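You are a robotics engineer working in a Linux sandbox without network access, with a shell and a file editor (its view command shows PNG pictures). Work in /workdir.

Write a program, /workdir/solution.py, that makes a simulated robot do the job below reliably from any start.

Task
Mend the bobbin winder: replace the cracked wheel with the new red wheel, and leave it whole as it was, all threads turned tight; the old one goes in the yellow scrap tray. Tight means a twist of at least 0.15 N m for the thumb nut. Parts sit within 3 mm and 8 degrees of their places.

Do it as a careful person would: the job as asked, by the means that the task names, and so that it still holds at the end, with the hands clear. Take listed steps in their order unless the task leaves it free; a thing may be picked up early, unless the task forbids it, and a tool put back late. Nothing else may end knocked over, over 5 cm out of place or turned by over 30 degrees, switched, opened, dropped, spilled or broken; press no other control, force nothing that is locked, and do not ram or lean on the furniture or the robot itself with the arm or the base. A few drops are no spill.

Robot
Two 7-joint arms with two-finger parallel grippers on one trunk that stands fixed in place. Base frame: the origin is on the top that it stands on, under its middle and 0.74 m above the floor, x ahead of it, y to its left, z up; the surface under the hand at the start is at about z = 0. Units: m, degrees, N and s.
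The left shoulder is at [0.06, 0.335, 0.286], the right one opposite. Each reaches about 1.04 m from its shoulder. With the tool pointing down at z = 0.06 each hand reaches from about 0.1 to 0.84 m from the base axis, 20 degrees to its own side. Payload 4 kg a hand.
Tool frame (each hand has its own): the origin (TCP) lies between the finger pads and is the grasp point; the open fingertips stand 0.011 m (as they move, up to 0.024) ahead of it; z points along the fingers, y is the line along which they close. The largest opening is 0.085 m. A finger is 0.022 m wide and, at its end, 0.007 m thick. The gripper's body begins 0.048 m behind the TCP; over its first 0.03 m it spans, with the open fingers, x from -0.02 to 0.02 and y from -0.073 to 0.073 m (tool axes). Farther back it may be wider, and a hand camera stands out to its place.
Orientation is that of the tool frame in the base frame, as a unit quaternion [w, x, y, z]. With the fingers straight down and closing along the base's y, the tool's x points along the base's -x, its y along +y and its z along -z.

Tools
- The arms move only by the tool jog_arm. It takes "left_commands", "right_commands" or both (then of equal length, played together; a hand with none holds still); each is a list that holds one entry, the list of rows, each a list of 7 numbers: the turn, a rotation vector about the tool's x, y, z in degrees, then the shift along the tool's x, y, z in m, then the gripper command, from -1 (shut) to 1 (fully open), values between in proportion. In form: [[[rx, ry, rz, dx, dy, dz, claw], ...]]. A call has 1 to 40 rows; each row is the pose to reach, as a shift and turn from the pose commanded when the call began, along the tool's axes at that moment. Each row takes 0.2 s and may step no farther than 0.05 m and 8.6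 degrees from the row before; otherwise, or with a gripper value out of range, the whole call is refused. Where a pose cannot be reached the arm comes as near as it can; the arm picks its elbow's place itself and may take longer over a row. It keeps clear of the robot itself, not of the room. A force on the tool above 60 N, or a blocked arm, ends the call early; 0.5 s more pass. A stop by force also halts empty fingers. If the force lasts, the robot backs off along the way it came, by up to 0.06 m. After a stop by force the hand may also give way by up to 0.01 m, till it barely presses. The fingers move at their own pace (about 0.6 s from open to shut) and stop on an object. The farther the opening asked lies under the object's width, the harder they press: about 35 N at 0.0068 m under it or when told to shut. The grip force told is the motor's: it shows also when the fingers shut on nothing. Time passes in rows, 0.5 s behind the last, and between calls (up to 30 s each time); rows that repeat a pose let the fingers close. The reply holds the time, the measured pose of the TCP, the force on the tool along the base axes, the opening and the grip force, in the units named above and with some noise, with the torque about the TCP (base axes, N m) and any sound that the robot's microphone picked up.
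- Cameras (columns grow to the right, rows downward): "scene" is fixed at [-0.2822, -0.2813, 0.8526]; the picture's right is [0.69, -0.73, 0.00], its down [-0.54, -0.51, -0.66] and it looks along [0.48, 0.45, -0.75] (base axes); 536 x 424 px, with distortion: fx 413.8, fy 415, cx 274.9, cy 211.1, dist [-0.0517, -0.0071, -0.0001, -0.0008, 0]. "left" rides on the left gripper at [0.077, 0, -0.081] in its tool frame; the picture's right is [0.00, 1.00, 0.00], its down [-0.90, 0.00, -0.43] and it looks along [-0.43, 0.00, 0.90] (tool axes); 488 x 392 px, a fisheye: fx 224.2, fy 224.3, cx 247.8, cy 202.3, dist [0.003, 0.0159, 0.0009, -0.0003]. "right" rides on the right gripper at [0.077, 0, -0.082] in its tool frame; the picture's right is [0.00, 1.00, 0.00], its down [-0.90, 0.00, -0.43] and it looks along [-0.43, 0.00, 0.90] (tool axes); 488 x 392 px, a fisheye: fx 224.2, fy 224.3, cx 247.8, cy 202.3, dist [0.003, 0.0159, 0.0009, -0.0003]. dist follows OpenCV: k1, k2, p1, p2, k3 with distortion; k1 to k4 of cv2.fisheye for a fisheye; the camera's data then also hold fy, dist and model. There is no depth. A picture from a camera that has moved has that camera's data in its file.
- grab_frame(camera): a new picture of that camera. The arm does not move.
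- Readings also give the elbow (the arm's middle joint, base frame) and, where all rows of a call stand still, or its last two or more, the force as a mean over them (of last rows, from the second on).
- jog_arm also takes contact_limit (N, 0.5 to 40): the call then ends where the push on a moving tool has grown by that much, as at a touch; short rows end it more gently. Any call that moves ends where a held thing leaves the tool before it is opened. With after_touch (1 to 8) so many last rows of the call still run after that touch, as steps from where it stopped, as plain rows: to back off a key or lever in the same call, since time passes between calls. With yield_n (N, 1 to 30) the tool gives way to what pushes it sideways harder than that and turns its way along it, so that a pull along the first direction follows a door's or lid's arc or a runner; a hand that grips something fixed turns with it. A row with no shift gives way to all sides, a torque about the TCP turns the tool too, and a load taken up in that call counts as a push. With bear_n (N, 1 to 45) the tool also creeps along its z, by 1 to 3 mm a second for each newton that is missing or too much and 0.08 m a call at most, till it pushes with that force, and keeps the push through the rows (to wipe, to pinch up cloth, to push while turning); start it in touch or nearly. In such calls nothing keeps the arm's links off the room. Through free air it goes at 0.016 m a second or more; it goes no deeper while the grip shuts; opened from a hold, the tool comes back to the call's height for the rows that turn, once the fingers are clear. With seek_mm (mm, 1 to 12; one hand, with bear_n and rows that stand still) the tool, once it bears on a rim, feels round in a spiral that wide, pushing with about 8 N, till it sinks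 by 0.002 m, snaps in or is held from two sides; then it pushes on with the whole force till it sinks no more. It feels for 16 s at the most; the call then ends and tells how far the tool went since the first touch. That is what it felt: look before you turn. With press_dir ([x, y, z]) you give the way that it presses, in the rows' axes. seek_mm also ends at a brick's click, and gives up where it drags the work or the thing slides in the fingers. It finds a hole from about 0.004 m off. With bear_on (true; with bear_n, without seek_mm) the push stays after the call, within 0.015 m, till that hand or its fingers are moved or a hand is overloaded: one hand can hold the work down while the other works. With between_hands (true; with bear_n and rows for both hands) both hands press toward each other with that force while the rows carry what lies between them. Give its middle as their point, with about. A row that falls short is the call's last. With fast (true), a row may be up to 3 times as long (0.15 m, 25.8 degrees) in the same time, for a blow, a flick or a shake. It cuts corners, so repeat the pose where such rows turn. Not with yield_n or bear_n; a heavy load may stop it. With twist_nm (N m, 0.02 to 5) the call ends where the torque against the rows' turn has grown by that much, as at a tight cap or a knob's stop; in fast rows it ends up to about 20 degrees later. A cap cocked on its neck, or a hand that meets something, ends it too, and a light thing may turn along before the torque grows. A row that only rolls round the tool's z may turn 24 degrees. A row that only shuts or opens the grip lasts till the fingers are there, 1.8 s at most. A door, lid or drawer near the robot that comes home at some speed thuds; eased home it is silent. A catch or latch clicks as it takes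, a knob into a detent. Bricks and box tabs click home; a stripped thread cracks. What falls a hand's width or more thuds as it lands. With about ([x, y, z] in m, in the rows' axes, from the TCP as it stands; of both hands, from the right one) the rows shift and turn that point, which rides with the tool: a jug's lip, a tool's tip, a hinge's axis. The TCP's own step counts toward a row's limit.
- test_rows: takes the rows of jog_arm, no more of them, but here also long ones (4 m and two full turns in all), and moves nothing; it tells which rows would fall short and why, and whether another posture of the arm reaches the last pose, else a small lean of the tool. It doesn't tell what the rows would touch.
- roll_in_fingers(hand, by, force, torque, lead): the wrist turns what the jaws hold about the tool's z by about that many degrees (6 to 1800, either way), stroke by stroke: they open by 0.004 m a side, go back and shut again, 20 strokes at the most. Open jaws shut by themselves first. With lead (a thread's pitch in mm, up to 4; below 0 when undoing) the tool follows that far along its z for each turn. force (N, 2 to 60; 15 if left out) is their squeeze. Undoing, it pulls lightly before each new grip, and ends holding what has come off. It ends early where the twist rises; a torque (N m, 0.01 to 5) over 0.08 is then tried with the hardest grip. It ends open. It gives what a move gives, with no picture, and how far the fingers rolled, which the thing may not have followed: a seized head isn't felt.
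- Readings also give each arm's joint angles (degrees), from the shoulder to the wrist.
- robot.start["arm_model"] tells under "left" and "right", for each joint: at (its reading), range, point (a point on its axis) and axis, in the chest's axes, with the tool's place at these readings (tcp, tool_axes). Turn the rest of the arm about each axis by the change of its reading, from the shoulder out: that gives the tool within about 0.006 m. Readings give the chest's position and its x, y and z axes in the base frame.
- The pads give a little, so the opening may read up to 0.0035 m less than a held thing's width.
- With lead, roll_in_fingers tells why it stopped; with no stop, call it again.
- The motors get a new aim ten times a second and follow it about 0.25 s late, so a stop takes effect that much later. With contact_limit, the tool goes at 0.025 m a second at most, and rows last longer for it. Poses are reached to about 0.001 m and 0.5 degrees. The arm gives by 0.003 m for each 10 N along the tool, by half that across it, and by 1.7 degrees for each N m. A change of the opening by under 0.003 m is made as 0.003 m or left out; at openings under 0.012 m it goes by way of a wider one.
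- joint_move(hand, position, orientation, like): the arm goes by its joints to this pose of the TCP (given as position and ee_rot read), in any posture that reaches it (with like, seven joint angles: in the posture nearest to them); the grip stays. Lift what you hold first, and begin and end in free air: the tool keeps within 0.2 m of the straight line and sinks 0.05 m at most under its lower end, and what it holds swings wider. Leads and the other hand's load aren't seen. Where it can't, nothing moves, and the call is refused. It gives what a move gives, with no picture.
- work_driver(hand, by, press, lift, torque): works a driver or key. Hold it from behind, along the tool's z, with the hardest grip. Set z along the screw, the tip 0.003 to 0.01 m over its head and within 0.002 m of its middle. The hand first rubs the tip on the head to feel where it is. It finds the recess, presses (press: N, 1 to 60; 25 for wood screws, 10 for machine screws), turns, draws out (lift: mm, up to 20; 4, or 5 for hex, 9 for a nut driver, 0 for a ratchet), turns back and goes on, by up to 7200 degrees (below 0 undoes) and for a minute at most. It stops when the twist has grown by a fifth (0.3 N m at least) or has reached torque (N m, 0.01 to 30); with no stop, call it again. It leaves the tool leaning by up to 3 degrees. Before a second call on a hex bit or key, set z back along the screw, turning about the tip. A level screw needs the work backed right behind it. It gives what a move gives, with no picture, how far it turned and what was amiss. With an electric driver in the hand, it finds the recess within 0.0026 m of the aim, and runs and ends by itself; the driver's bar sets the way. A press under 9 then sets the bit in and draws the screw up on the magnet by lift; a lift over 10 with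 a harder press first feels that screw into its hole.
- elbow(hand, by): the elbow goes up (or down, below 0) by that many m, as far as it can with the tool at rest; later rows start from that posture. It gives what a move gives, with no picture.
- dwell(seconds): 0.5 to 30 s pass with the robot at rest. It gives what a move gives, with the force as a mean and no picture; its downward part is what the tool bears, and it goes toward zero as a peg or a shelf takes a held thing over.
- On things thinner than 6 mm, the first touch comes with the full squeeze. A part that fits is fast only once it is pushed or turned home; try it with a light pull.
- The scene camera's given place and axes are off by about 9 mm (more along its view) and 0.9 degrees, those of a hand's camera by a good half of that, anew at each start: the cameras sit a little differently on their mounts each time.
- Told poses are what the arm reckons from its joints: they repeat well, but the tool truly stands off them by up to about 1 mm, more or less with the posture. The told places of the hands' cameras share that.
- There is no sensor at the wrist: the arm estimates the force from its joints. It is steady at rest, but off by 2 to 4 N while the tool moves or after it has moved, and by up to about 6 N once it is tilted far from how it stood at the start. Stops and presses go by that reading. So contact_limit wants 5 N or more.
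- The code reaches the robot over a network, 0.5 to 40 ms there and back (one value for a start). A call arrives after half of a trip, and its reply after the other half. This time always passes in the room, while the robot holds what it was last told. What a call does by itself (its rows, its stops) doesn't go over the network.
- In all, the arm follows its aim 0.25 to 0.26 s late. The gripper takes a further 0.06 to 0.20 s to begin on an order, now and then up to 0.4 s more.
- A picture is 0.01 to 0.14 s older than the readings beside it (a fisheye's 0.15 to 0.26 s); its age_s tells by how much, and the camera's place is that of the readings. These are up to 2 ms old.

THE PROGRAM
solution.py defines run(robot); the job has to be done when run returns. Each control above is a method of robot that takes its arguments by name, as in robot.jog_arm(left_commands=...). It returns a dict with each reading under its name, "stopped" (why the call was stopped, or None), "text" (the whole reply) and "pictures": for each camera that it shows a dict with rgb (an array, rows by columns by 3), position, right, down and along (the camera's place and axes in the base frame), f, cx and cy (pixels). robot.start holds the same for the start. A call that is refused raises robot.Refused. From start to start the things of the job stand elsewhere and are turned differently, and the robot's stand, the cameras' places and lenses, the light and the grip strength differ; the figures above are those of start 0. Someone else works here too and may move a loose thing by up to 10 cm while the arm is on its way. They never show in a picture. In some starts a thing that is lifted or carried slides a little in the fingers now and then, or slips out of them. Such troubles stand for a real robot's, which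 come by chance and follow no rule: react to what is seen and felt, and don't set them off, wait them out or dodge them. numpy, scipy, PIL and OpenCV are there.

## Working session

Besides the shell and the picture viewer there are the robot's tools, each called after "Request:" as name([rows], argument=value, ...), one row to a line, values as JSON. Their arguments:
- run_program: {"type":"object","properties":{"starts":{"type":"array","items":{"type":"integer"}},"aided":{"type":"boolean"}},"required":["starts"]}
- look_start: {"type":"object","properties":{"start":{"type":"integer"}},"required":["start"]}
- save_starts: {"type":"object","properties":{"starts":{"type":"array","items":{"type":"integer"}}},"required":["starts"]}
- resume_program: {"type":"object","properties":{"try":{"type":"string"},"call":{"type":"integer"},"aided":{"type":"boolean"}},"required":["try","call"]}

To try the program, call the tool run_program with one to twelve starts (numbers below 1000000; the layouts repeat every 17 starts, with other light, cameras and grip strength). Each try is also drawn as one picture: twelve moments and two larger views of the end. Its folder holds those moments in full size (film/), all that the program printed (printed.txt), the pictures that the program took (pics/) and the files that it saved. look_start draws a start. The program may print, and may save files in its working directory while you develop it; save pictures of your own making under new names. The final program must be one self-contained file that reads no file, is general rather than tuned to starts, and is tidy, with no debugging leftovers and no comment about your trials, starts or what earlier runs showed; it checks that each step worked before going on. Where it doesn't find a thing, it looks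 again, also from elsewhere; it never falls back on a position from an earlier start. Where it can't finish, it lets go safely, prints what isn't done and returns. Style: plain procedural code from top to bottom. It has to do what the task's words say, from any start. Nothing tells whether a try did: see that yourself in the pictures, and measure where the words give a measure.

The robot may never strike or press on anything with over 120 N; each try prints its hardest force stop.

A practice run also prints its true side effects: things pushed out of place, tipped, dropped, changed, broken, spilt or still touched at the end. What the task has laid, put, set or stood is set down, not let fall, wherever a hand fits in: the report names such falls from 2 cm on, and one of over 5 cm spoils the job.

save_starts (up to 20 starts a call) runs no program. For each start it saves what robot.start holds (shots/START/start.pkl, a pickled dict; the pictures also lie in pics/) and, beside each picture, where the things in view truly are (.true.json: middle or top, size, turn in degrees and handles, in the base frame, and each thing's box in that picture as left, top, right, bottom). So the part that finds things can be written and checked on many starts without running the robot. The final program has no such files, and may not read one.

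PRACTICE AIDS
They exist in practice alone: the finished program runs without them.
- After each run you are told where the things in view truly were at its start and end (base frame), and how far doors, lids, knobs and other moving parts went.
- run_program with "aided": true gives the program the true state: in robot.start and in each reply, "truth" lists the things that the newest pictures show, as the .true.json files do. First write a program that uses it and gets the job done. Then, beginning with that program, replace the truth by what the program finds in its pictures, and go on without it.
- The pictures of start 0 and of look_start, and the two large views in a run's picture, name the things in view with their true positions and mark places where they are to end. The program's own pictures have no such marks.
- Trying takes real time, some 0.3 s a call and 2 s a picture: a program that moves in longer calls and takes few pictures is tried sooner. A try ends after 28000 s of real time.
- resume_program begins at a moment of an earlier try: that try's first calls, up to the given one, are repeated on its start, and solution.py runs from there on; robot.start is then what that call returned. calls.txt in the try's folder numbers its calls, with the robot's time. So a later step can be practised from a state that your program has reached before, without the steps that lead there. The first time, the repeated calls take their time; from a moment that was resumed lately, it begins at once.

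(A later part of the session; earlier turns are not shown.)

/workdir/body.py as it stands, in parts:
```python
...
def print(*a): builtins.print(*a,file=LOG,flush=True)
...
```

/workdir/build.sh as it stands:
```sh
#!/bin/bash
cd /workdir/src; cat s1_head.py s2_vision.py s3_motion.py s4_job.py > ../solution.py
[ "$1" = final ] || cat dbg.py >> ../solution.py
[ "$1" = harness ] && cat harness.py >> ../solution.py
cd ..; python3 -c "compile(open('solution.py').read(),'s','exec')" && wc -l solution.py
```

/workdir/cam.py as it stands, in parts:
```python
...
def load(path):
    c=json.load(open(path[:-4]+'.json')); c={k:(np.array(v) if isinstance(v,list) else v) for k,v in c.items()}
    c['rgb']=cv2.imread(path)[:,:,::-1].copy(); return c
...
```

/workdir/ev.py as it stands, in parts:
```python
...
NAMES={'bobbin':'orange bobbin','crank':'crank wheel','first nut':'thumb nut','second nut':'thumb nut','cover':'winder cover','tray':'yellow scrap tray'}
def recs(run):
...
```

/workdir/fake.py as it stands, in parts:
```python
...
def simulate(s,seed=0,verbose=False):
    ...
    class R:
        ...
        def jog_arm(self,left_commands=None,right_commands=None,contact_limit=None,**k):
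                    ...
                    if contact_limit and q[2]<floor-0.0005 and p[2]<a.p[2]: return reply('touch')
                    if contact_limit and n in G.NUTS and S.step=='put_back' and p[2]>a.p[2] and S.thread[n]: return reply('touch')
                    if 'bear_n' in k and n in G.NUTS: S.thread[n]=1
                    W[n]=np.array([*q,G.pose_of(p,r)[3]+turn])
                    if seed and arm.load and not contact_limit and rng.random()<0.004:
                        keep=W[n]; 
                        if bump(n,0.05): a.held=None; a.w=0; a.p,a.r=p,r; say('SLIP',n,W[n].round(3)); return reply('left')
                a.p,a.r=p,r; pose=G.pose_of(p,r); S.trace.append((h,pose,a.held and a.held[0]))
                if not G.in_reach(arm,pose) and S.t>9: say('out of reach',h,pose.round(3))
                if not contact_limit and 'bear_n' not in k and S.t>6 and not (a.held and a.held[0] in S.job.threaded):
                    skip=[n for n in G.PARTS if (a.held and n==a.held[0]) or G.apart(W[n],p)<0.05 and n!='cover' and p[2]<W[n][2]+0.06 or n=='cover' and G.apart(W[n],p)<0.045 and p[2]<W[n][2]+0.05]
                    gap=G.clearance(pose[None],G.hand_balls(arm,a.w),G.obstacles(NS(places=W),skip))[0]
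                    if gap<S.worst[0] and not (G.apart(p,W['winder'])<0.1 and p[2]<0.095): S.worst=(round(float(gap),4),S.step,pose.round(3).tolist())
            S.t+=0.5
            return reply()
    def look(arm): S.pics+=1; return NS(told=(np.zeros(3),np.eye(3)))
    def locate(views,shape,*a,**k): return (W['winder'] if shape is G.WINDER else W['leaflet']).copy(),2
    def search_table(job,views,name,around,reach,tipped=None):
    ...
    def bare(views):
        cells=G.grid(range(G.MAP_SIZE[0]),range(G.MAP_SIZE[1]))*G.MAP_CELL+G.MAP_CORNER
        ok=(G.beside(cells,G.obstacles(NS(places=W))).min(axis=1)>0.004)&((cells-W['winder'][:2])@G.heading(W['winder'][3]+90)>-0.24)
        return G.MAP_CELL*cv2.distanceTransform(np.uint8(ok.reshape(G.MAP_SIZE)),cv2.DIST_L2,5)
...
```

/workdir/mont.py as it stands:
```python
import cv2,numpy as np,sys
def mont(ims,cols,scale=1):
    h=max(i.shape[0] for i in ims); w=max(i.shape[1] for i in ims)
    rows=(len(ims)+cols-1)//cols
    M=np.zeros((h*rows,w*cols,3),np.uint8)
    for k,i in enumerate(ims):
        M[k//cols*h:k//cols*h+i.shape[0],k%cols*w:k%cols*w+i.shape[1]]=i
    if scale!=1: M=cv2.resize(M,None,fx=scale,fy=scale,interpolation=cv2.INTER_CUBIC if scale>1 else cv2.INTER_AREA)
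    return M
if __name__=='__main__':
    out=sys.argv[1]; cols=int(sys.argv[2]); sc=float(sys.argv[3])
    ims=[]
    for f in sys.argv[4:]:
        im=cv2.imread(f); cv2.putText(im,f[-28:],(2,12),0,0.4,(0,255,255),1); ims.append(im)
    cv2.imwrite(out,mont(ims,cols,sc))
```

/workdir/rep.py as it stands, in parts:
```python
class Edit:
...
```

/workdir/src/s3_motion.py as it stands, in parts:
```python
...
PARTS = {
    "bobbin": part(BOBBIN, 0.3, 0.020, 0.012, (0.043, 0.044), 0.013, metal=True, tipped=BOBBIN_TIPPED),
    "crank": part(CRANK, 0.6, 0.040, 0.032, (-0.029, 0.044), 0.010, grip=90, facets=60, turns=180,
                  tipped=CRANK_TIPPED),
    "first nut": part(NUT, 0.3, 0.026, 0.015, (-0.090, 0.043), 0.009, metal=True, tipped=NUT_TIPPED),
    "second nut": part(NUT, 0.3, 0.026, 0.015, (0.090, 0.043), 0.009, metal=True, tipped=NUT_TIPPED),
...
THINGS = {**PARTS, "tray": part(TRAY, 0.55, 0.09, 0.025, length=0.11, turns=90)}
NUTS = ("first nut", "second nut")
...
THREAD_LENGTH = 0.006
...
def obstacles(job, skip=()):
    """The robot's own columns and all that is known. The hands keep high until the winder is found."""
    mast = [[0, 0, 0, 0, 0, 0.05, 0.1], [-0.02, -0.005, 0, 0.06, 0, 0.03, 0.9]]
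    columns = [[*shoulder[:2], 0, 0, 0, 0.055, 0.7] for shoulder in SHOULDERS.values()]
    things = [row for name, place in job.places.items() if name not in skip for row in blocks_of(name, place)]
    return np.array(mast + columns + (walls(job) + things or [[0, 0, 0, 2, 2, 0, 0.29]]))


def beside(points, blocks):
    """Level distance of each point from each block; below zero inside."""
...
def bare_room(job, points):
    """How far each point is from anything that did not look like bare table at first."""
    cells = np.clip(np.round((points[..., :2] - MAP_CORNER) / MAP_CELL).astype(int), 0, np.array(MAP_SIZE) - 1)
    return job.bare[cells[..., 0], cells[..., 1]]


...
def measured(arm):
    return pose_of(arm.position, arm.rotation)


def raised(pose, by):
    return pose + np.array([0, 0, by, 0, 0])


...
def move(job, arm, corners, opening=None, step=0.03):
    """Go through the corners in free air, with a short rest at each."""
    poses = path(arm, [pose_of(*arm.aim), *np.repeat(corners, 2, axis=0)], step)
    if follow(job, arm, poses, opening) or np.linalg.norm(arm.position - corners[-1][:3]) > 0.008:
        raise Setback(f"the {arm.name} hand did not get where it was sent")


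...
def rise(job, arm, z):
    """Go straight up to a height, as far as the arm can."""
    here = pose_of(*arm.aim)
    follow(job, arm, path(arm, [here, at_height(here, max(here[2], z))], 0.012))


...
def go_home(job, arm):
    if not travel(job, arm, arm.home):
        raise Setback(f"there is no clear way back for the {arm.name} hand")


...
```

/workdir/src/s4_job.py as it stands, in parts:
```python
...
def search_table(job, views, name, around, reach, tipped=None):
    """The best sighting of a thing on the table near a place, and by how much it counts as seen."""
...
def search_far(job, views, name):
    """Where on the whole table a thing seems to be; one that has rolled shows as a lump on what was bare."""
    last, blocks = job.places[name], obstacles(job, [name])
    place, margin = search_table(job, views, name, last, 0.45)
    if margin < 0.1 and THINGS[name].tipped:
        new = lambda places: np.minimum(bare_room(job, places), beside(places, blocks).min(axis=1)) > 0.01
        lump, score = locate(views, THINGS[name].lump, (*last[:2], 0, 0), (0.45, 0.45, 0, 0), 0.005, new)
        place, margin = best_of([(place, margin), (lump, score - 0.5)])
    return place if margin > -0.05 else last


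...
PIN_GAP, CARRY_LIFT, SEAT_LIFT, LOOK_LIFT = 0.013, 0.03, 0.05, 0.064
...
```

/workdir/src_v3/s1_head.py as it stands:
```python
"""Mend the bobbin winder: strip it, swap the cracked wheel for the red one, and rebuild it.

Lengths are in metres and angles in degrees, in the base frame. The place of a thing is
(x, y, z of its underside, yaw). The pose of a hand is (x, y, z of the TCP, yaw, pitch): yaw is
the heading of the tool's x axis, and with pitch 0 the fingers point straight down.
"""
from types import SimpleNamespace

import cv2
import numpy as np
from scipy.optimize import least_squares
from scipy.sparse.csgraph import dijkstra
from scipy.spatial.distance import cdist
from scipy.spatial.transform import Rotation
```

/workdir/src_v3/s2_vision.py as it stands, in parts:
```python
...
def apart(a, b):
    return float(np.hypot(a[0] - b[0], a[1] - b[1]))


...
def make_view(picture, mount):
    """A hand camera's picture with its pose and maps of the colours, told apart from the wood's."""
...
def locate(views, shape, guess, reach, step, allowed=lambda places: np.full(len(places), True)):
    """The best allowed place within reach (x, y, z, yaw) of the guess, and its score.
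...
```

```bash
cd /workdir && python3 - <<'E'
from rep import Edit
e=Edit('s4_job.py')
e('''    for arm in (job.helper, job.worker):
        rise(job, arm, arm.home[2])
    go_home(job, job.helper)
''','''    for arm, yaw in ((job.helper, job.helper.home[3]), (job.worker, measured(job.worker)[3])):
        rise(job, arm, arm.home[2])
        move(job, arm, [np.array([*arm.home[:3], yaw, 0])])
''')
h=Edit('harness.py')
h('''        yaws = seat[3] - load.turn''','''        seat = seat + [0, 0, THREAD_LENGTH * (name in NUTS), 0]; lift = PIN_GAP + (0.003 if name in NUTS else thing.engages)
        yaws = seat[3] - load.turn''')
h('0, thing.width, thing.engages + PIN_GAP, least','0, thing.width, lift, least')
h('raised(poses[0], thing.engages + PIN_GAP)','raised(poses[0], lift)')
h('rng.uniform(45, 62)','rng.uniform(40, 50)')
E
sed -i 's/G.in_reach(arm,pose)/G.in_reach(S.job,arm,pose)/' fake.py; sed -i 's/def locate(views,shape,\*a,\*\*k): return (W/def locate(views,shape,*a,**k): return (W/' fake.py; cat fa.sh; ./fa.sh 0; python3 fake.py 67 62
```

```text
#!/bin/bash
# fa.sh seed : all layouts offline
python3 fake.py $(for i in 0 1 2 3 4 5 6 7 8; do echo $i:$1; done) > v/a.txt 2>&1 &
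python3 fake.py $(for i in 9 10 11 12 13 14 15 16; do echo $i:$1; done) > v/b.txt 2>&1; wait
cat v/a.txt v/b.txt | cut -c1-${W:-200}
python3 mont.py v/m.png 6 0.6 v/f_{0,1,2,3,4,5,6,7,8,9,10,11,12,13,14,15,16}_$1.png
0 0 OK t 621 cpu 3/7 pics 19 gap (0.0022, 'scrap', [0.147, -0.136, 0.029, 45.0, -7.0]) downs ['rbob', 'rcra', 'rfir', 'rsec', 'rcov', 'rcra']
1 0 OK t 652 cpu 3/9 pics 20 gap (0.0025, 'scrap', [0.421, -0.499, 0.029, 15.0, 0.0]) downs ['lbob', 'lcra', 'lfir', 'lsec', 'lcov', 'lcra', 'rcra']
2 0 OK t 639 cpu 2/6 pics 19 gap (0.0018, 'scrap', [0.364, -0.373, 0.029, -60.0, 14.0]) downs ['lbob', 'lcra', 'lfir', 'lsec', 'lcov', 'lcra']
3 0 OK t 622 cpu 2/6 pics 19 gap (0.0022, 'scrap', [0.147, -0.136, 0.029, 45.0, -7.0]) downs ['rbob', 'rcra', 'rfir', 'rsec', 'rcov', 'rcra']
4 0 OK t 625 cpu 2/6 pics 19 gap (0.0039, 'scrap', [0.196, -0.365, 0.03, -45.0, -0.0]) downs ['lbob', 'lcra', 'lfir', 'lsec', 'lcov', 'lcra']
5 0 OK t 635 cpu 2/6 pics 19 gap (0.0022, 'scrap', [0.386, -0.333, 0.029, -60.0, 7.0]) downs ['lbob', 'lcra', 'lfir', 'lsec', 'lcov', 'lcra']
6 0 OK t 667 cpu 3/8 pics 20 gap (0.0025, 'scrap', [0.421, -0.499, 0.029, 15.0, -0.0]) downs ['lbob', 'lcra', 'lfir', 'lsec', 'lcov', 'lcra', 'rcra']
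7 0 OK t 655 cpu 3/8 pics 20 gap (0.0025, 'scrap', [0.421, -0.499, 0.029, 15.0, -0.0]) downs ['lbob', 'lcra', 'lfir', 'lsec', 'lcov', 'lcra', 'rcra']
8 0 OK t 651 cpu 2/8 pics 20 gap (0.0025, 'scrap', [0.421, -0.499, 0.029, 15.0, 0.0]) downs ['lbob', 'lcra', 'lfir', 'lsec', 'lcov', 'lcra', 'rcra']
9 0 OK t 651 cpu 3/9 pics 20 gap (0.0025, 'scrap', [0.421, -0.499, 0.029, 15.0, -0.0]) downs ['lbob', 'lcra', 'lfir', 'lsec', 'lcov', 'lcra', 'rcra']
10 0 OK t 622 cpu 3/7 pics 19 gap (0.0039, 'scrap', [0.233, -0.113, 0.03, 105.0, 0.0]) downs ['rbob', 'rcra', 'rfir', 'rsec', 'rcov', 'rcra']
11 0 OK t 700 cpu 3/9 pics 21 gap (0.0046, 'scrap', [0.425, -0.498, 0.032, 15.0, -9.0]) downs ['lbob', 'lcra', 'lfir', 'lsec', 'lcov', 'lcra', 'rcra', 'lred']
12 0 OK t 664 cpu 2/8 pics 20 gap (0.0025, 'scrap', [0.421, -0.499, 0.029, 15.0, -0.0]) downs ['lbob', 'lcra', 'lfir', 'lsec', 'lcov', 'lcra', 'rcra']
13 0 OK t 669 cpu 3/9 pics 20 gap (0.0025, 'scrap', [0.421, -0.499, 0.029, 15.0, -0.0]) downs ['lbob', 'lcra', 'lfir', 'lsec', 'lcov', 'lcra', 'rcra']
14 0 OK t 622 cpu 3/6 pics 19 gap (0.0022, 'scrap', [0.147, -0.136, 0.029, 45.0, -7.0]) downs ['rbob', 'rcra', 'rfir', 'rsec', 'rcov', 'rcra']
15 0 OK t 623 cpu 2/6 pics 19 gap (0.0018, 'scrap', [0.286, -0.41, 0.029, 255.0, 14.0]) downs ['lbob', 'lcra', 'lfir', 'lsec', 'lcov', 'lcra']
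16 0 OK t 665 cpu 2/6 pics 19 gap (0.0018, 'scrap', [0.309, -0.403, 0.029, -75.0, 14.0]) downs ['lbob', 'lcra', 'lfir', 'lsec', 'lcov', 'lcra']
     no route 150 left [ 0.125  0.078  0.077 19.809  0.   ] [  0.23   -0.252   0.109 -45.      0.   ]
     no route 150 left [ 0.166 -0.188  0.12  19.03   0.   ] [ 0.125  0.078  0.091 19.809  0.   ]
     no route 150 left [ 0.125  0.078  0.062 19.809  0.   ] [  0.294  -0.316   0.092 285.      0.   ]
67 0 OK t 667 cpu 2/6 pics 19 gap (0.0018, 'scrap', [0.309, -0.403, 0.029, -75.0, 14.0]) downs ['lbob', 'lcra', 'lfir', 'lsec', 'lcov', 'lcra']
     out of reach left [  0.515  -0.072   0.37  179.886  -0.092]
     no route 150 left [ 0.125  0.078  0.077 19.809  0.   ] [  0.23   -0.252   0.109 -45.      0.   ]
     no route 150 left [ 0.166 -0.188  0.12  19.03   0.   ] [ 0.125  0.078  0.091 19.809  0.   ]
     no route 150 left [ 0.125  0.078  0.062 19.809  0.   ] [  0.294  -0.316   0.092 285.      0.   ]
62 0 OK t 701 cpu 2/8 pics 21 gap (0.0046, 'scrap', [0.425, -0.498, 0.032, 15.0, -9.0]) downs ['lbob', 'lcra', 'lfir', 'lsec', 'lcov', 'lcra', 'rcra', 'lred']
```

```bash
cd /workdir && cat ev.py | head -40; cat > t24.py <<'E'
# search_far on recorded hunts (close views and high views)
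import os; os.environ["OMP_NUM_THREADS"]=os.environ["OPENBLAS_NUM_THREADS"]="1"
from ev import *
for run in sorted(glob.glob('runs/'+sys.argv[1])):
    run=run[5:]
    try: R=list(recs(run)); bare=np.load(f'runs/{run}/bare.npy').astype(float)
    except Exception as e: continue
    seen=set()
    for i,x in enumerate(R):
        for u in x.get('uses',[]):
            high=u['kind']=='search_table' and u['reach']>0.4 and u['name'] in u['places']
            if not (high or u['kind']=='search_all'): continue
            name=u['name']; xs=R[i-u['count']+1:i+1]
            if name not in PARTS or name=='cover': continue
            T=[t for y in xs for t in y['truth'] if t['name']==NAMES.get(name,name) and not t.get('old')]
            if 'nut' in name:
                other=u['places'].get('second nut' if name=='first nut' else 'first nut'); T=[t for t in T if other is None or apart(t['centre'],other)>0.008]
            t=T[-1] if T else None
            key=(name,high,t and t['tilt'],t and tuple(np.round(t['centre'][:2],2)),tuple(np.round(xs[0]['pic']['position'][:2],1)) if high else 0)
            if key in seen or (t and t['tilt'] in (0,180) and not high): continue
            seen.add(key)
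            V=[make_view(y['pic'],u['mount']) for y in xs]; job=NS(places=u['places'],bare=bare); last=u['places'][name]; blocks=obstacles(job,[name])
            t0=time.time(); p,m=search_table(job,V,name,last,0.45)
            new=lambda places: np.minimum(bare_room(job,places),beside(places,blocks).min(axis=1))>0.01
            l,s=locate(V,THINGS[name].lump,(*last[:2],0,0),(0.45,0.45,0,0),0.005,new)
            s2=locate(V,THINGS[name].lump,(*last[:2],0,0),(0.45,0.45,0,0),0.005,lambda q:new(q)&(np.hypot(*(q[:,:2]-(t['centre'][:2] if t else [9,9])).T)>0.04))
            er=lambda p: t and '%.0f'%(1000*apart(p,t['centre']))
            print(run[4:],xs[-1]['call'],name[-5:],'HIGH' if high else 'near',t and (t['tilt'],t['foot_top_z'][0]),'| table %.2f e%s | lump %.2f e%s | other %.2f'%(m,er(p),s,er(l),s2[1]),np.round(s2[0][:2],2),'%.0fs'%(time.time()-t0),flush=True)
E
python3 t24.py '016*' > /tmp/a.txt & python3 t24.py '014*' > /tmp/b.txt; wait; cat /tmp/a.txt /tmp/b.txt | cut -c1-150
```

```text
import pickle, glob, sys, numpy as np
from dev import *
from types import SimpleNamespace as NS
g=module('s1_head.py','s2_vision.py','s3_motion.py','s4_job.py'); globals().update({k:v for k,v in g.items() if not k.startswith('__')})
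NAMES={'bobbin':'orange bobbin','crank':'crank wheel','first nut':'thumb nut','second nut':'thumb nut','cover':'winder cover','tray':'yellow scrap tray'}
def recs(run):
    r=pickle.load(open(f'runs/{run}/recs.pkl','rb'))
    files=sorted([f for f in glob.glob(f'runs/{run}/pics/*.png') if '/000_' not in f],key=lambda f:int(f.split('/')[-1].split('_')[0]))
    cams=[(f,json.load(open(f[:-4]+'.json'))) for f in files]; i=0
    for x in r:
        while i<len(cams) and not (np.allclose(cams[i][1]['position'],x['pic']['position'],atol=2e-4) and np.allclose(cams[i][1]['right'],x['pic']['right'],atol=2e-3)): i+=1
        if i>=len(cams): break
        x['truth']=[t for t in x['truth'] if 'centre' in t]; x['file']=cams[i][0]; i+=1
        x['pic']['rgb']=cv2.imread(x['file'])[:,:,::-1].copy()
        yield x
start51 66 crank near (90, -0.01) | table -0.07 e7 | lump 0.78 e4 | other 0.79 [ 0.29 -0.27] 4s
start51 89 crank HIGH (90, -0.01) | table -0.03 e4 | lump 0.97 e7 | other 0.81 [ 0.37 -0.19] 3s
start57 304 obbin near (90, -0.004) | table -0.08 e0 | lump 1.07 e0 | other 0.88 [0.03 0.16] 1s
start58 312 t nut near (90, -0.004) | table 0.07 e4 | lump 0.97 e2 | other 0.63 [0.06 0.08] 1s
start58 336 t nut HIGH (90, -0.004) | table 0.12 e5 | lump 1.05 e6 | other 0.71 [0.01 0.07] 1s
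start58 361 t nut HIGH (90, -0.004) | table 0.11 e5 | lump 1.02 e7 | other 0.77 [ 0.24 -0.58] 1s
start58 387 t nut HIGH (90, -0.004) | table 0.05 e4 | lump 1.00 e6 | other 0.85 [-0.16  0.  ] 1s
start61 160 wheel near (26, -0.001) | table 0.38 e2 | lump 0.98 e3 | other 0.79 [ 0.11 -0.08] 1s
start61 212 t nut near None | table 0.39 eNone | lump 1.20 eNone | other 1.20 [0.31 0.19] 1s
start62 251 t nut near (90, -0.005) | table 0.10 e3 | lump 0.96 e2 | other 0.84 [-0.33  0.01] 1s
start62 408 obbin near (90, -0.004) | table -0.08 e1 | lump 0.99 e3 | other 0.84 [-0.16 -0.05] 1s
start62 542 obbin HIGH (90, -0.004) | table -0.01 e268 | lump 1.04 e1 | other 0.68 [0.01 0.08] 1s
start62 565 obbin HIGH (90, -0.004) | table -0.05 e398 | lump 1.03 e3 | other 0.72 [ 0.21 -0.57] 1s
start62 580 obbin HIGH (90, -0.004) | table -0.13 e477 | lump 1.02 e562 | other 1.02 [-0.05  0.16] 1s
start62 606 obbin HIGH (90, -0.004) | table -0.11 e506 | lump 0.68 e446 | other 0.68 [0.28 0.19] 1s
start62 629 obbin HIGH (90, -0.004) | table -0.15 e522 | lump 0.71 e576 | other 0.71 [-0.11  0.12] 1s
start62 824 obbin HIGH (90, -0.004) | table 0.07 e68 | lump 0.90 e360 | other 0.90 [-0.02 -0.3 ] 1s
start63 371 crank HIGH (0, 0.0) | table -0.02 e3 | lump 0.93 e6 | other 0.73 [0.13 0.31] 3s
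start63 472 obbin near (90, -0.003) | table -0.03 e0 | lump 1.07 e1 | other 0.92 [ 0.14 -0.11] 1s
start63 657 obbin near (90, -0.003) | table -0.12 e2 | lump 1.03 e0 | other 0.75 [0.05 0.04] 1s
start63 690 obbin HIGH (90, -0.003) | table -0.08 e528 | lump 1.07 e5 | other 0.68 [-0.03  0.08] 1s
start66 208 obbin near (90, -0.003) | table -0.15 e374 | lump 0.69 e333 | other 0.69 [ 0.31 -0.1 ] 1s
start66 256 obbin HIGH (90, -0.003) | table -0.14 e448 | lump 0.80 e9 | other 0.78 [ 0.41 -0.77] 1s
start66 280 obbin HIGH (90, -0.003) | table -0.13 e226 | lump 0.76 e249 | other 0.76 [ 0.24 -0.57] 1s
start66 301 obbin HIGH (90, -0.003) | table -0.07 e434 | lump 0.76 e499 | other 0.76 [-0.09  0.09] 1s
start66 424 obbin HIGH (90, -0.003) | table -0.04 e448 | lump 0.87 e198 | other 0.87 [-0.07 -0.27] 1s
start66 601 obbin HIGH (90, -0.003) | table -0.22 e497 | lump 0.76 e498 | other 0.76 [-0.05  0.11] 1s
start35 289 obbin near (90, -0.003) | table -0.05 e2 | lump 1.12 e2 | other 0.82 [0.21 0.21] 1s
start35 321 obbin near None | table -0.02 eNone | lump 0.79 eNone | other 0.79 [0.28 0.29] 1s
start35 578 crank HIGH (0, -0.74) | table 0.01 e700 | lump 0.68 e346 | other 0.68 [ 0.02 -0.26] 3s
start35 660 wheel near (41, -0.002) | table 0.16 e3 | lump 0.68 e8 | other 0.70 [ 0.07 -0.24] 0s
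start35 727 t nut near None | table 0.35 eNone | lump 1.14 eNone | other 1.14 [ 0.24 -0.15] 1s
start35 841 wheel near (90, -0.006) | table -0.08 e4 | lump 0.90 e2 | other 0.66 [ 0.03 -0.27] 0s
start36 201 t nut near (90, -0.003) | table 0.05 e2 | lump 0.98 e1 | other 0.65 [0.04 0.09] 1s
start36 621 crank HIGH (0, 0.0) | table 0.35 e2 | lump 1.17 e9 | other 0.78 [-0.15  0.02] 3s
start36 746 wheel near (126, -0.006) | table 0.28 e1 | lump 1.01 e9 | other 0.69 [0.05 0.1 ] 0s
start36 762 wheel near (90, -0.006) | table 0.09 e3 | lump 0.99 e3 | other 0.96 [ 0.06 -0.25] 0s
start40 109 wheel near (41, 0.038) | table -0.41 e440 | lump 0.80 e375 | other 0.80 [-0.09 -0.16] 0s
start40 258 obbin near (90, -0.004) | table -0.09 e1 | lump 1.01 e3 | other 0.80 [0.11 0.12] 1s
start40 501 crank near (144, -0.022) | table 0.20 e6 | lump 0.93 e7 | other 0.71 [-0.07 -0.11] 4s
start42 274 wheel near None | table 0.51 eNone | lump 0.99 eNone | other 0.99 [ 0.22 -0.32] 1s
start42 305 crank near None | table 0.39 eNone | lump 1.12 eNone | other 1.12 [ 0.14 -0.26] 4s
start44 140 wheel near None | table 0.65 eNone | lump 1.23 eNone | other 1.23 [0.09 0.06] 1s
```

```bash
cd /workdir && sed -i 's/(lump, score - 0.5)/(lump, score - 0.9)/' src/s4_job.py && python3 mont.py v/m.png 4 0.8 v/f_{2,11,12,16}_0.png
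```

```text
(no output)
```

View /workdir/v/m.png

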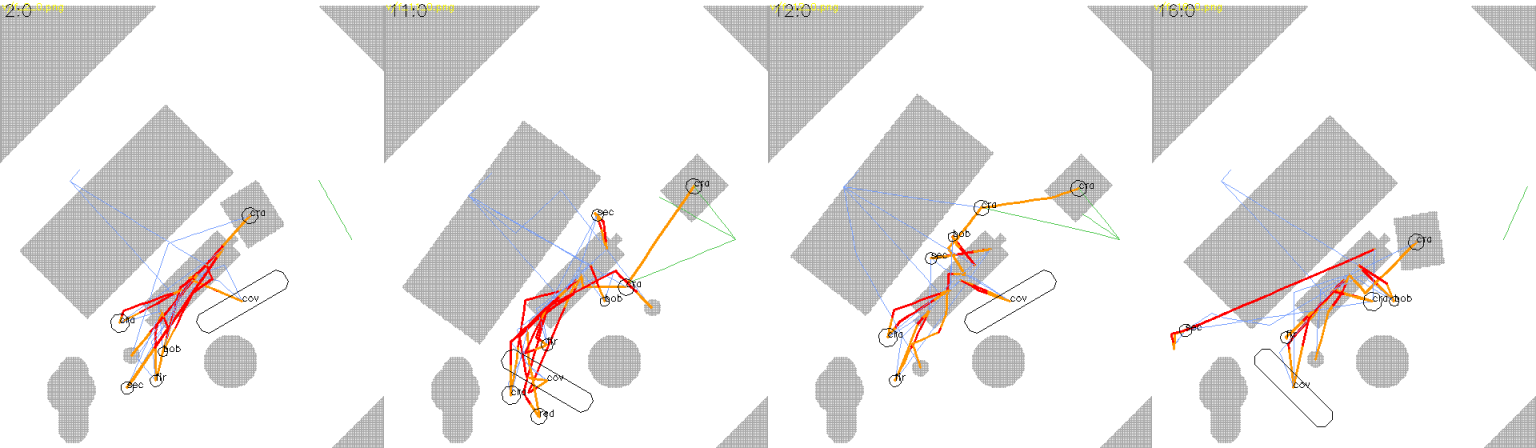

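```bash
cd /workdir && ./build.sh
```

```text
1541 solution.py
```

Request:
run_program(starts=[67,62,68,70,74,76,78,79,80,81,83,84], aided=true)

```text
start 67: the program ran to its end; ended at 460 s after 281 calls; force stops 0; side effects: none; picture: runs/018_start67/film.png
truly, at the start (base frame, m): drive wheel middle [0.21, -0.231, 0.034], turned -45.0 degrees; winding spindle middle [0.261, -0.282, 0.035], turned -45.0 degrees; red wheel middle [0.065, -0.193, 0.006], turned 80.0 degrees; winder cover middle [0.23, -0.252, 0.039], turned -45.0 degrees; crank wheel middle [0.21, -0.231, 0.06], turned -45.0 degrees; orange bobbin middle [0.261, -0.282, 0.05], turned -45.0 degrees; thumb nut middle [0.167, -0.188, 0.05], turned -45.0 degrees; thumb nut middle [0.294, -0.315, 0.05], turned -45.0 degrees; cracked wheel middle [0.242, -0.263, 0.02], turned -45.0 degrees; winder scrap top [0.311, -0.409, 0.004], turned -171.0 degrees; leaflet middle [0.349, -0.142, 0.133], turned -45.0 degrees; yellow scrap tray middle [0.311, -0.409, 0.013], turned -171.0 degrees
truly, at the end (base frame, m): drive wheel middle [0.21, -0.231, 0.034], turned -45.0 degrees; winding spindle middle [0.261, -0.282, 0.035], turned -45.0 degrees; red wheel middle [0.065, -0.193, 0.006], turned 80.0 degrees; winder cover middle [0.005, -0.162, 0.005], turned -120.0 degrees; crank wheel middle [0.116, -0.101, 0.016], turned 0.0 degrees; orange bobbin middle [0.184, -0.357, 0.006], turned -45.0 degrees; thumb nut middle [0.17, -0.297, 0.007], turned -1.0 degrees; thumb nut middle [0.11, 0.079, 0.007], turned -38.0 degrees; cracked wheel middle [0.308, -0.409, 0.01], turned -75.0 degrees; winder scrap top [0.311, -0.409, 0.004], turned -171.0 degrees; leaflet middle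 [0.349, -0.142, 0.133], turned -45.0 degrees; yellow scrap tray middle [0.311, -0.409, 0.013], turned -171.0 degrees
Stopped because the tray was not found. Not done: put the cracked wheel in the tray; fit the red wheel; fit the cover; fit the first nut; fit the second nut; fit the crank; fit the bobbin.

start 62: the program ran to its end; ended at 540 s after 341 calls; force stops 0; side effects: none; picture: runs/018_start62/film.png
truly, at the start (base frame, m): drive wheel middle [0.21, -0.231, 0.034], turned -45.0 degrees; winding spindle middle [0.261, -0.282, 0.035], turned -45.0 degrees; red wheel middle [0.172, -0.412, 0.006], turned 58.0 degrees; winder cover middle [0.23, -0.252, 0.039], turned -45.0 degrees; crank wheel middle [0.21, -0.231, 0.06], turned -45.0 degrees; orange bobbin middle [0.261, -0.282, 0.05], turned -45.0 degrees; thumb nut middle [0.167, -0.188, 0.05], turned -45.0 degrees; thumb nut middle [0.294, -0.315, 0.05], turned -45.0 degrees; cracked wheel middle [0.242, -0.263, 0.02], turned -45.0 degrees; winder scrap top [0.421, -0.499, 0.004], turned -45.0 degrees; yellow scrap tray middle [0.421, -0.499, 0.013], turned -45.0 degrees; leaflet middle [0.328, -0.098, 0.133], turned -36.0 degrees
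truly, at the end (base frame, m): drive wheel middle [0.21, -0.231, 0.034], turned -45.0 degrees; winding spindle middle [0.261, -0.282, 0.035], turned -45.0 degrees; red wheel middle [0.172, -0.412, 0.006], turned 58.0 degrees; winder cover middle [0.035, -0.177, 0.005], turned -135.0 degrees; crank wheel middle [0.171, -0.313, 0.016], turned 155.0 degrees; orange bobbin middle [0.366, -0.297, 0.006], turned -134.0 degrees; thumb nut middle [0.096, -0.192, 0.007], turned -45.0 degrees; thumb nut middle [0.005, -0.115, 0.007], turned -24.0 degrees; cracked wheel middle [0.42, -0.496, 0.01], turned -30.0 degrees; winder scrap top [0.421, -0.499, 0.004], turned -45.0 degrees; leaflet middle [0.32, -0.103, 0.133], turned -34.0 degrees; yellow scrap tray middle [0.421, -0.499, 0.013], turned -45.0 degrees
Stopped because the tray was not found. Not done: put the cracked wheel in the tray; fit the red wheel; fit the cover; fit the first nut; fit the second nut; fit the crank; fit the bobbin.

start 68: the program ran to its end; ended at 669 s after 465 calls; force stops 0; side effects: none; picture: runs/018_start68/film.png
truly, at the start (base frame, m): drive wheel middle [0.185, 0.188, 0.034], turned -90.0 degrees; winding spindle middle [0.185, 0.116, 0.035], turned -90.0 degrees; red wheel middle [0.1, 0.186, 0.006], turned -117.0 degrees; winder cover middle [0.185, 0.159, 0.039], turned -90.0 degrees; crank wheel middle [0.185, 0.188, 0.06], turned -90.0 degrees; orange bobbin middle [0.185, 0.116, 0.05], turned -90.0 degrees; thumb nut middle [0.185, 0.249, 0.05], turned -90.0 degrees; thumb nut middle [0.185, 0.069, 0.05], turned -90.0 degrees; cracked wheel middle [0.185, 0.143, 0.02], turned -90.0 degrees; winder scrap top [0.145, -0.15, 0.004], turned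 -90.0 degrees; leaflet middle [0.5, 0.103, 0.133], turned -87.0 degrees; yellow scrap tray middle [0.145, -0.15, 0.013], turned -90.0 degrees
truly, at the end (base frame, m): drive wheel middle [0.185, 0.188, 0.034], turned -90.0 degrees; winding spindle middle [0.185, 0.116, 0.035], turned -90.0 degrees; red wheel middle [0.1, 0.186, 0.006], turned -117.0 degrees; winder cover middle [0.29, 0.144, 0.005], turned -90.0 degrees; crank wheel middle [0.261, 0.31, 0.016], turned -45.0 degrees; orange bobbin middle [0.08, 0.115, 0.006], turned -75.0 degrees; thumb nut middle [0.2, 0.339, 0.007], turned 19.0 degrees; thumb nut middle [0.244, 0.008, 0.007], turned -35.0 degrees; cracked wheel middle [0.154, -0.149, 0.01], turned -151.0 degrees; winder scrap top [0.145, -0.149, 0.004], turned -90.0 degrees; leaflet middle [0.5, 0.103, 0.133], turned -87.0 degrees
Stopped because the tray was not found. Not done: put the cracked wheel in the tray; fit the red wheel; fit the cover; fit the first nut; fit the second nut; fit the crank; fit the bobbin.

start 70: the program ran to its end; ended at 454 s after 267 calls; force stops 0; side effects: none; picture: runs/018_start70/film.png
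truly, at the start (base frame, m): drive wheel middle [0.21, -0.231, 0.034], turned -45.0 degrees; red wheel middle [0.073, -0.126, 0.006], turned 15.0 degrees; winder cover middle [0.23, -0.252, 0.039], turned -45.0 degrees; crank wheel middle [0.21, -0.231, 0.06], turned -45.0 degrees; orange bobbin middle [0.261, -0.282, 0.05], turned -45.0 degrees; thumb nut middle [0.167, -0.188, 0.05], turned -45.0 degrees; thumb nut middle [0.294, -0.315, 0.05], turned -45.0 degrees; cracked wheel middle [0.242, -0.263, 0.02], turned -45.0 degrees; winder scrap top [0.367, -0.378, 0.004], turned 32.0 degrees; leaflet middle [0.371, -0.116, 0.133], turned -45.0 degrees; yellow scrap tray middle [0.367, -0.378, 0.013], turned 32.0 degrees
truly, at the end (base frame, m): drive wheel middle [0.21, -0.231, 0.034], turned -45.0 degrees; winding spindle middle [0.261, -0.282, 0.035], turned -45.0 degrees; red wheel middle [0.073, -0.126, 0.006], turned 15.0 degrees; winder cover middle [0.2, -0.343, 0.005], turned -45.0 degrees; crank wheel middle [0.141, -0.102, 0.016], turned -30.0 degrees; orange bobbin middle [0.08, -0.192, 0.006], turned -45.0 degrees; thumb nut middle [0.021, -0.178, 0.007], turned -32.0 degrees; thumb nut middle [0.005, -0.117, 0.007], turned -25.0 degrees; cracked wheel middle [0.368, -0.376, 0.01], turned -60.0 degrees; winder scrap top [0.367, -0.379, 0.004], turned 32.0 degrees; leaflet middle [0.371, -0.116, 0.133], turned -45.0 degrees; yellow scrap tray middle [0.367, -0.379, 0.013], turned 32.0 degrees
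Stopped because the tray was not found. Not done: put the cracked wheel in the tray; fit the red wheel; fit the cover; fit the first nut; fit the second nut; fit the crank; fit the bobbin.

start 74: the program ran to its end; ended at 521 s after 314 calls; force stops 0; side effects: none; picture: runs/018_start74/film.png
truly, at the start (base frame, m): drive wheel middle [0.21, -0.231, 0.034], turned -45.0 degrees; winding spindle middle [0.261, -0.282, 0.035], turned -45.0 degrees; red wheel middle [0.263, -0.176, 0.006], turned -139.0 degrees; winder cover middle [0.23, -0.252, 0.039], turned -45.0 degrees; crank wheel middle [0.21, -0.231, 0.06], turned -45.0 degrees; orange bobbin middle [0.261, -0.282, 0.05], turned -45.0 degrees; thumb nut middle [0.167, -0.188, 0.05], turned -45.0 degrees; thumb nut middle [0.294, -0.315, 0.05], turned -45.0 degrees; cracked wheel middle [0.242, -0.263, 0.02], turned -45.0 degrees; winder scrap top [0.421, -0.499, 0.004], turned -45.0 degrees; leaflet middle [0.352, -0.044, 0.133], turned -48.0 degrees; yellow scrap tray middle [0.421, -0.499, 0.013], turned -45.0 degrees
truly, at the end (base frame, m): drive wheel middle [0.21, -0.231, 0.034], turned -45.0 degrees; winding spindle middle [0.261, -0.282, 0.035], turned -45.0 degrees; red wheel middle [0.263, -0.176, 0.006], turned -139.0 degrees; winder cover middle [0.097, -0.117, 0.005], turned -120.0 degrees; crank wheel middle [0.201, -0.102, 0.016], turned -45.0 degrees; orange bobbin middle [0.185, -0.357, 0.006], turned -45.0 degrees; thumb nut middle [0.006, -0.118, 0.007], turned -75.0 degrees; thumb nut middle [0.321, -0.223, 0.007], turned -84.0 degrees; cracked wheel middle [0.423, -0.497, 0.01], turned -105.0 degrees; winder scrap top [0.421, -0.499, 0.004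], turned -45.0 degrees; leaflet middle [0.352, -0.044, 0.133], turned -48.0 degrees; yellow scrap tray middle [0.421, -0.499, 0.013], turned -45.0 degrees
Stopped because the tray was not found. Not done: put the cracked wheel in the tray; fit the red wheel; fit the cover; fit the first nut; fit the second nut; fit the crank; fit the bobbin.

start 76: the program ran to its end; ended at 578 s after 356 calls; force stops 0; side effects: none; picture: runs/018_start76/film.png
truly, at the start (base frame, m): drive wheel middle [0.21, -0.231, 0.034], turned -45.0 degrees; red wheel middle [0.146, -0.084, 0.006], turned -178.0 degrees; winder cover middle [0.23, -0.252, 0.039], turned -45.0 degrees; crank wheel middle [0.21, -0.231, 0.06], turned -45.0 degrees; orange bobbin middle [0.261, -0.282, 0.05], turned -45.0 degrees; thumb nut middle [0.167, -0.188, 0.05], turned -45.0 degrees; thumb nut middle [0.294, -0.315, 0.05], turned -45.0 degrees; cracked wheel middle [0.242, -0.263, 0.02], turned -45.0 degrees; winder scrap top [0.421, -0.499, 0.004], turned -45.0 degrees; leaflet middle [0.447, -0.082, 0.133], turned -36.0 degrees; yellow scrap tray middle [0.421, -0.499, 0.013], turned -45.0 degrees
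truly, at the end (base frame, m): drive wheel middle [0.21, -0.231, 0.034], turned -45.0 degrees; winding spindle middle [0.261, -0.282, 0.035], turned -45.0 degrees; red wheel middle [0.146, -0.084, 0.006], turned -178.0 degrees; winder cover middle [0.02, -0.177, 0.005], turned -120.0 degrees; crank wheel middle [0.274, -0.162, 0.016], turned -15.0 degrees; orange bobbin middle [0.335, -0.222, 0.006], turned -75.0 degrees; thumb nut middle [0.096, -0.178, 0.007], turned -46.0 degrees; thumb nut middle [0.185, -0.357, 0.007], turned 7.0 degrees; cracked wheel middle [0.42, -0.495, 0.01], turned -30.0 degrees; winder scrap top [0.421, -0.499, 0.004], turned -45.0 degrees; leaflet middle [0.447, -0.082, 0.133], turned -36.0 degrees; yellow scrap tray middle [0.421, -0.499, 0.013], turned -45.0 degrees
Stopped because the tray was not found. Not done: put the cracked wheel in the tray; fit the red wheel; fit the cover; fit the first nut; fit the second nut; fit the crank; fit the bobbin.

start 78: the program ran to its end; ended at 451 s after 274 calls; force stops 0; side effects: none; picture: runs/018_start78/film.png
truly, at the start (base frame, m): drive wheel middle [0.185, 0.088, 0.034], turned -90.0 degrees; winding spindle middle [0.185, 0.016, 0.035], turned -90.0 degrees; red wheel middle [0.029, 0.205, 0.006], turned -111.0 degrees; winder cover middle [0.185, 0.059, 0.039], turned -90.0 degrees; crank wheel middle [0.185, 0.088, 0.06], turned -90.0 degrees; orange bobbin middle [0.185, 0.016, 0.05], turned -90.0 degrees; thumb nut middle [0.185, 0.149, 0.05], turned -90.0 degrees; thumb nut middle [0.185, -0.031, 0.05], turned -90.0 degrees; cracked wheel middle [0.185, 0.043, 0.02], turned -90.0 degrees; winder scrap top [0.233, -0.113, 0.004], turned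 50.0 degrees; leaflet middle [0.477, -0.052, 0.133], turned -97.0 degrees; yellow scrap tray middle [0.233, -0.113, 0.013], turned 50.0 degrees
truly, at the end (base frame, m): drive wheel middle [0.185, 0.088, 0.034], turned -90.0 degrees; winding spindle middle [0.185, 0.016, 0.035], turned -90.0 degrees; red wheel middle [0.029, 0.205, 0.006], turned -111.0 degrees; winder cover middle [0.305, 0.074, 0.005], turned -105.0 degrees; crank wheel middle [0.26, 0.209, 0.016], turned -45.0 degrees; orange bobbin middle [0.08, 0.12, 0.006], turned -75.0 degrees; thumb nut middle [0.17, 0.24, 0.007], turned -55.0 degrees; thumb nut middle [0.111, -0.076, 0.007], turned -40.0 degrees; cracked wheel middle [0.23, -0.113, 0.01], turned 180.0 degrees; winder scrap top [0.233, -0.113, 0.004], turned 50.0 degrees; leaflet middle [0.477, -0.052, 0.133], turned -97.0 degrees; yellow scrap tray middle [0.233, -0.113, 0.013], turned 50.0 degrees
Stopped because the tray was not found. Not done: put the cracked wheel in the tray; fit the red wheel; fit the cover; fit the first nut; fit the second nut; fit the crank; fit the bobbin.

start 79: the program ran to its end; ended at 540 s after 343 calls; force stops 0; side effects: none; picture: runs/018_start79/film.png
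truly, at the start (base frame, m): drive wheel middle [0.21, -0.231, 0.034], turned -45.0 degrees; red wheel middle [0.172, -0.412, 0.006], turned 58.0 degrees; winder cover middle [0.23, -0.252, 0.039], turned -45.0 degrees; crank wheel middle [0.21, -0.231, 0.06], turned -45.0 degrees; orange bobbin middle [0.261, -0.282, 0.05], turned -45.0 degrees; thumb nut middle [0.167, -0.188, 0.05], turned -45.0 degrees; thumb nut middle [0.294, -0.315, 0.05], turned -45.0 degrees; cracked wheel middle [0.242, -0.263, 0.02], turned -45.0 degrees; winder scrap top [0.421, -0.499, 0.004], turned -45.0 degrees; yellow scrap tray middle [0.421, -0.499, 0.013], turned -45.0 degrees; leaflet middle [0.328, -0.098, 0.133], turned -36.0 degrees
truly, at the end (base frame, m): drive wheel middle [0.21, -0.231, 0.034], turned -45.0 degrees; winding spindle middle [0.261, -0.282, 0.035], turned -44.0 degrees; red wheel middle [0.172, -0.412, 0.006], turned 58.0 degrees; winder cover middle [0.035, -0.177, 0.005], turned -120.0 degrees; crank wheel middle [0.171, -0.311, 0.016], turned 108.0 degrees; orange bobbin middle [0.365, -0.296, 0.006], turned -135.0 degrees; thumb nut middle [0.095, -0.192, 0.007], turned -47.0 degrees; thumb nut middle [0.005, -0.117, 0.007], turned -24.0 degrees; cracked wheel middle [0.417, -0.494, 0.01], turned -29.0 degrees; winder scrap top [0.421, -0.499, 0.004], turned -45.0 degrees; leaflet middle [0.319, -0.104, 0.133], turned -34.0 degrees; yellow scrap tray middle [0.421, -0.499, 0.013], turned -45.0 degrees
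Stopped because the tray was not found. Not done: put the cracked wheel in the tray; fit the red wheel; fit the cover; fit the first nut; fit the second nut; fit the crank; fit the bobbin.

start 80: the program ran to its end; ended at 492 s after 312 calls; force stops 0; side effects: none; picture: runs/018_start80/film.png
truly, at the start (base frame, m): drive wheel middle [0.21, -0.231, 0.034], turned -45.0 degrees; red wheel middle [0.047, -0.17, 0.006], turned 28.0 degrees; winder cover middle [0.23, -0.252, 0.039], turned -45.0 degrees; crank wheel middle [0.21, -0.231, 0.06], turned -45.0 degrees; orange bobbin middle [0.261, -0.282, 0.05], turned -45.0 degrees; thumb nut middle [0.167, -0.188, 0.05], turned -45.0 degrees; thumb nut middle [0.294, -0.315, 0.05], turned -45.0 degrees; cracked wheel middle [0.242, -0.263, 0.02], turned -45.0 degrees; winder scrap top [0.421, -0.499, 0.004], turned -45.0 degrees; leaflet middle [0.386, -0.111, 0.133], turned -38.0 degrees; yellow scrap tray middle [0.421, -0.499, 0.013], turned -45.0 degrees
truly, at the end (base frame, m): drive wheel middle [0.21, -0.231, 0.034], turned -45.0 degrees; winding spindle middle [0.261, -0.282, 0.035], turned -45.0 degrees; red wheel middle [0.047, -0.17, 0.006], turned 28.0 degrees; winder cover middle [0.186, -0.357, 0.005], turned -60.0 degrees; crank wheel middle [0.126, -0.102, 0.016], turned -15.0 degrees; orange bobbin middle [0.32, -0.238, 0.006], turned -120.0 degrees; thumb nut middle [0.05, -0.101, 0.007], turned -63.0 degrees; thumb nut middle [0.276, -0.191, 0.007], turned -84.0 degrees; cracked wheel middle [0.419, -0.497, 0.01], turned -105.0 degrees; winder scrap top [0.421, -0.499, 0.004], turned -45.0 degrees; leaflet middle [0.386, -0.111, 0.133], turned -38.0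 degrees; yellow scrap tray middle [0.421, -0.499, 0.013], turned -45.0 degrees
Stopped because the tray was not found. Not done: put the cracked wheel in the tray; fit the red wheel; fit the cover; fit the first nut; fit the second nut; fit the crank; fit the bobbin.

start 81: the program ran to its end; ended at 500 s after 314 calls; force stops 0; side effects: none; picture: runs/018_start81/film.png
truly, at the start (base frame, m): drive wheel middle [0.21, -0.231, 0.034], turned -45.0 degrees; red wheel middle [0.157, -0.094, 0.006], turned 34.0 degrees; winder cover middle [0.23, -0.252, 0.039], turned -45.0 degrees; crank wheel middle [0.21, -0.231, 0.06], turned -45.0 degrees; orange bobbin middle [0.261, -0.282, 0.05], turned -45.0 degrees; thumb nut middle [0.167, -0.188, 0.05], turned -45.0 degrees; thumb nut middle [0.294, -0.315, 0.05], turned -45.0 degrees; cracked wheel middle [0.242, -0.263, 0.02], turned -45.0 degrees; winder scrap top [0.421, -0.499, 0.004], turned -45.0 degrees; yellow scrap tray middle [0.421, -0.499, 0.013], turned -45.0 degrees; leaflet middle [0.493, -0.141, 0.133], turned -60.0 degrees
truly, at the end (base frame, m): drive wheel middle [0.21, -0.231, 0.034], turned -45.0 degrees; winding spindle middle [0.26, -0.282, 0.035], turned -45.0 degrees; red wheel middle [0.157, -0.094, 0.006], turned 34.0 degrees; winder cover middle [0.26, -0.118, 0.005], turned -60.0 degrees; crank wheel middle [0.065, -0.177, 0.016], turned -45.0 degrees; orange bobbin middle [0.185, -0.357, 0.006], turned -45.0 degrees; thumb nut middle [0.094, -0.118, 0.007], turned -122.0 degrees; thumb nut middle [0.335, -0.252, 0.007], turned 81.0 degrees; cracked wheel middle [0.415, -0.494, 0.01], turned 0.0 degrees; winder scrap top [0.421, -0.499, 0.004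], turned -45.0 degrees; leaflet middle [0.493, -0.141, 0.133], turned -60.0 degrees; yellow scrap tray middle [0.421, -0.499, 0.013], turned -45.0 degrees
Stopped because the tray was not found. Not done: put the cracked wheel in the tray; fit the red wheel; fit the cover; fit the first nut; fit the second nut; fit the crank; fit the bobbin.

start 83: the program ran to its end; ended at 922 s after 769 calls; force stops 0; side effects: none; picture: runs/018_start83/film.png
truly, at the start (base frame, m): drive wheel middle [0.21, -0.231, 0.034], turned -45.0 degrees; winding spindle middle [0.261, -0.282, 0.035], turned -45.0 degrees; red wheel middle [0.08, -0.096, 0.006], turned -12.0 degrees; winder cover middle [0.231, -0.252, 0.039], turned -45.0 degrees; crank wheel middle [0.21, -0.231, 0.06], turned -45.0 degrees; orange bobbin middle [0.261, -0.282, 0.05], turned -45.0 degrees; thumb nut middle [0.167, -0.188, 0.05], turned -45.0 degrees; thumb nut middle [0.294, -0.315, 0.05], turned -45.0 degrees; cracked wheel middle [0.242, -0.263, 0.02], turned -45.0 degrees; winder scrap top [0.284, -0.416, 0.004], turned -63.0 degrees; leaflet middle [0.451, -0.038, 0.133], turned -34.0 degrees; yellow scrap tray middle [0.284, -0.416, 0.013], turned -63.0 degrees
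truly, at the end (base frame, m): drive wheel middle [0.21, -0.231, 0.034], turned -47.0 degrees; winding spindle middle [0.261, -0.282, 0.035], turned -45.0 degrees; red wheel middle [0.08, -0.096, 0.006], turned -12.0 degrees; winder cover middle [0.336, -0.192, 0.005], turned -60.0 degrees; crank wheel middle [0.2, -0.102, 0.016], turned 0.0 degrees; orange bobbin middle [0.185, -0.357, 0.006], turned -45.0 degrees; thumb nut middle [0.081, -0.177, 0.007], turned -63.0 degrees; thumb nut middle [0.441, -0.238, 0.007], turned 52.0 degrees; cracked wheel middle [0.272, -0.392, 0.01], turned 69.0 degrees; winder scrap top [0.278, -0.415, 0.004], turned -69.0 degrees; leaflet middle [0.451, -0.038, 0.133], turned -34.0 degrees; yellow scrap tray middle [0.278, -0.415, 0.013], turned -69.0 degrees
Stopped because the cracked wheel was not between the fingers. Not done: put the cracked wheel in the tray; fit the red wheel; fit the cover; fit the first nut; fit the second nut; fit the crank; fit the bobbin.

start 84: the program ran to its end; ended at 472 s after 284 calls; force stops 0; side effects: none; picture: runs/018_start84/film.png
truly, at the start (base frame, m): drive wheel middle [0.21, -0.231, 0.034], turned -45.0 degrees; winding spindle middle [0.261, -0.282, 0.035], turned -45.0 degrees; red wheel middle [0.065, -0.193, 0.006], turned 80.0 degrees; winder cover middle [0.23, -0.252, 0.039], turned -45.0 degrees; crank wheel middle [0.21, -0.231, 0.06], turned -45.0 degrees; orange bobbin middle [0.261, -0.282, 0.05], turned -45.0 degrees; thumb nut middle [0.167, -0.188, 0.05], turned -45.0 degrees; thumb nut middle [0.294, -0.315, 0.05], turned -45.0 degrees; cracked wheel middle [0.242, -0.263, 0.02], turned -45.0 degrees; winder scrap top [0.311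, -0.409, 0.004], turned -171.0 degrees; leaflet middle [0.349, -0.142, 0.133], turned -45.0 degrees; yellow scrap tray middle [0.311, -0.409, 0.013], turned -171.0 degrees
truly, at the end (base frame, m): drive wheel middle [0.21, -0.231, 0.034], turned -45.0 degrees; winding spindle middle [0.261, -0.282, 0.035], turned -45.0 degrees; red wheel middle [0.065, -0.193, 0.006], turned 80.0 degrees; winder cover middle [0.021, -0.131, 0.005], turned -135.0 degrees; crank wheel middle [0.11, -0.132, 0.016], turned 0.0 degrees; orange bobbin middle [0.185, -0.356, 0.006], turned -45.0 degrees; thumb nut middle [0.171, -0.297, 0.007], turned -17.0 degrees; thumb nut middle [0.125, 0.078, 0.007], turned 65.0 degrees; cracked wheel middle [0.309, -0.407, 0.01], turned -75.0 degrees; winder scrap top [0.311, -0.409, 0.004], turned -171.0 degrees; leaflet middle [0.349, -0.142, 0.133], turned -45.0 degrees; yellow scrap tray middle [0.311, -0.409, 0.013], turned -171.0 degrees
Stopped because the tray was not found. Not done: put the cracked wheel in the tray; fit the red wheel; fit the cover; fit the first nut; fit the second nut; fit the crank; fit the bobbin.
```

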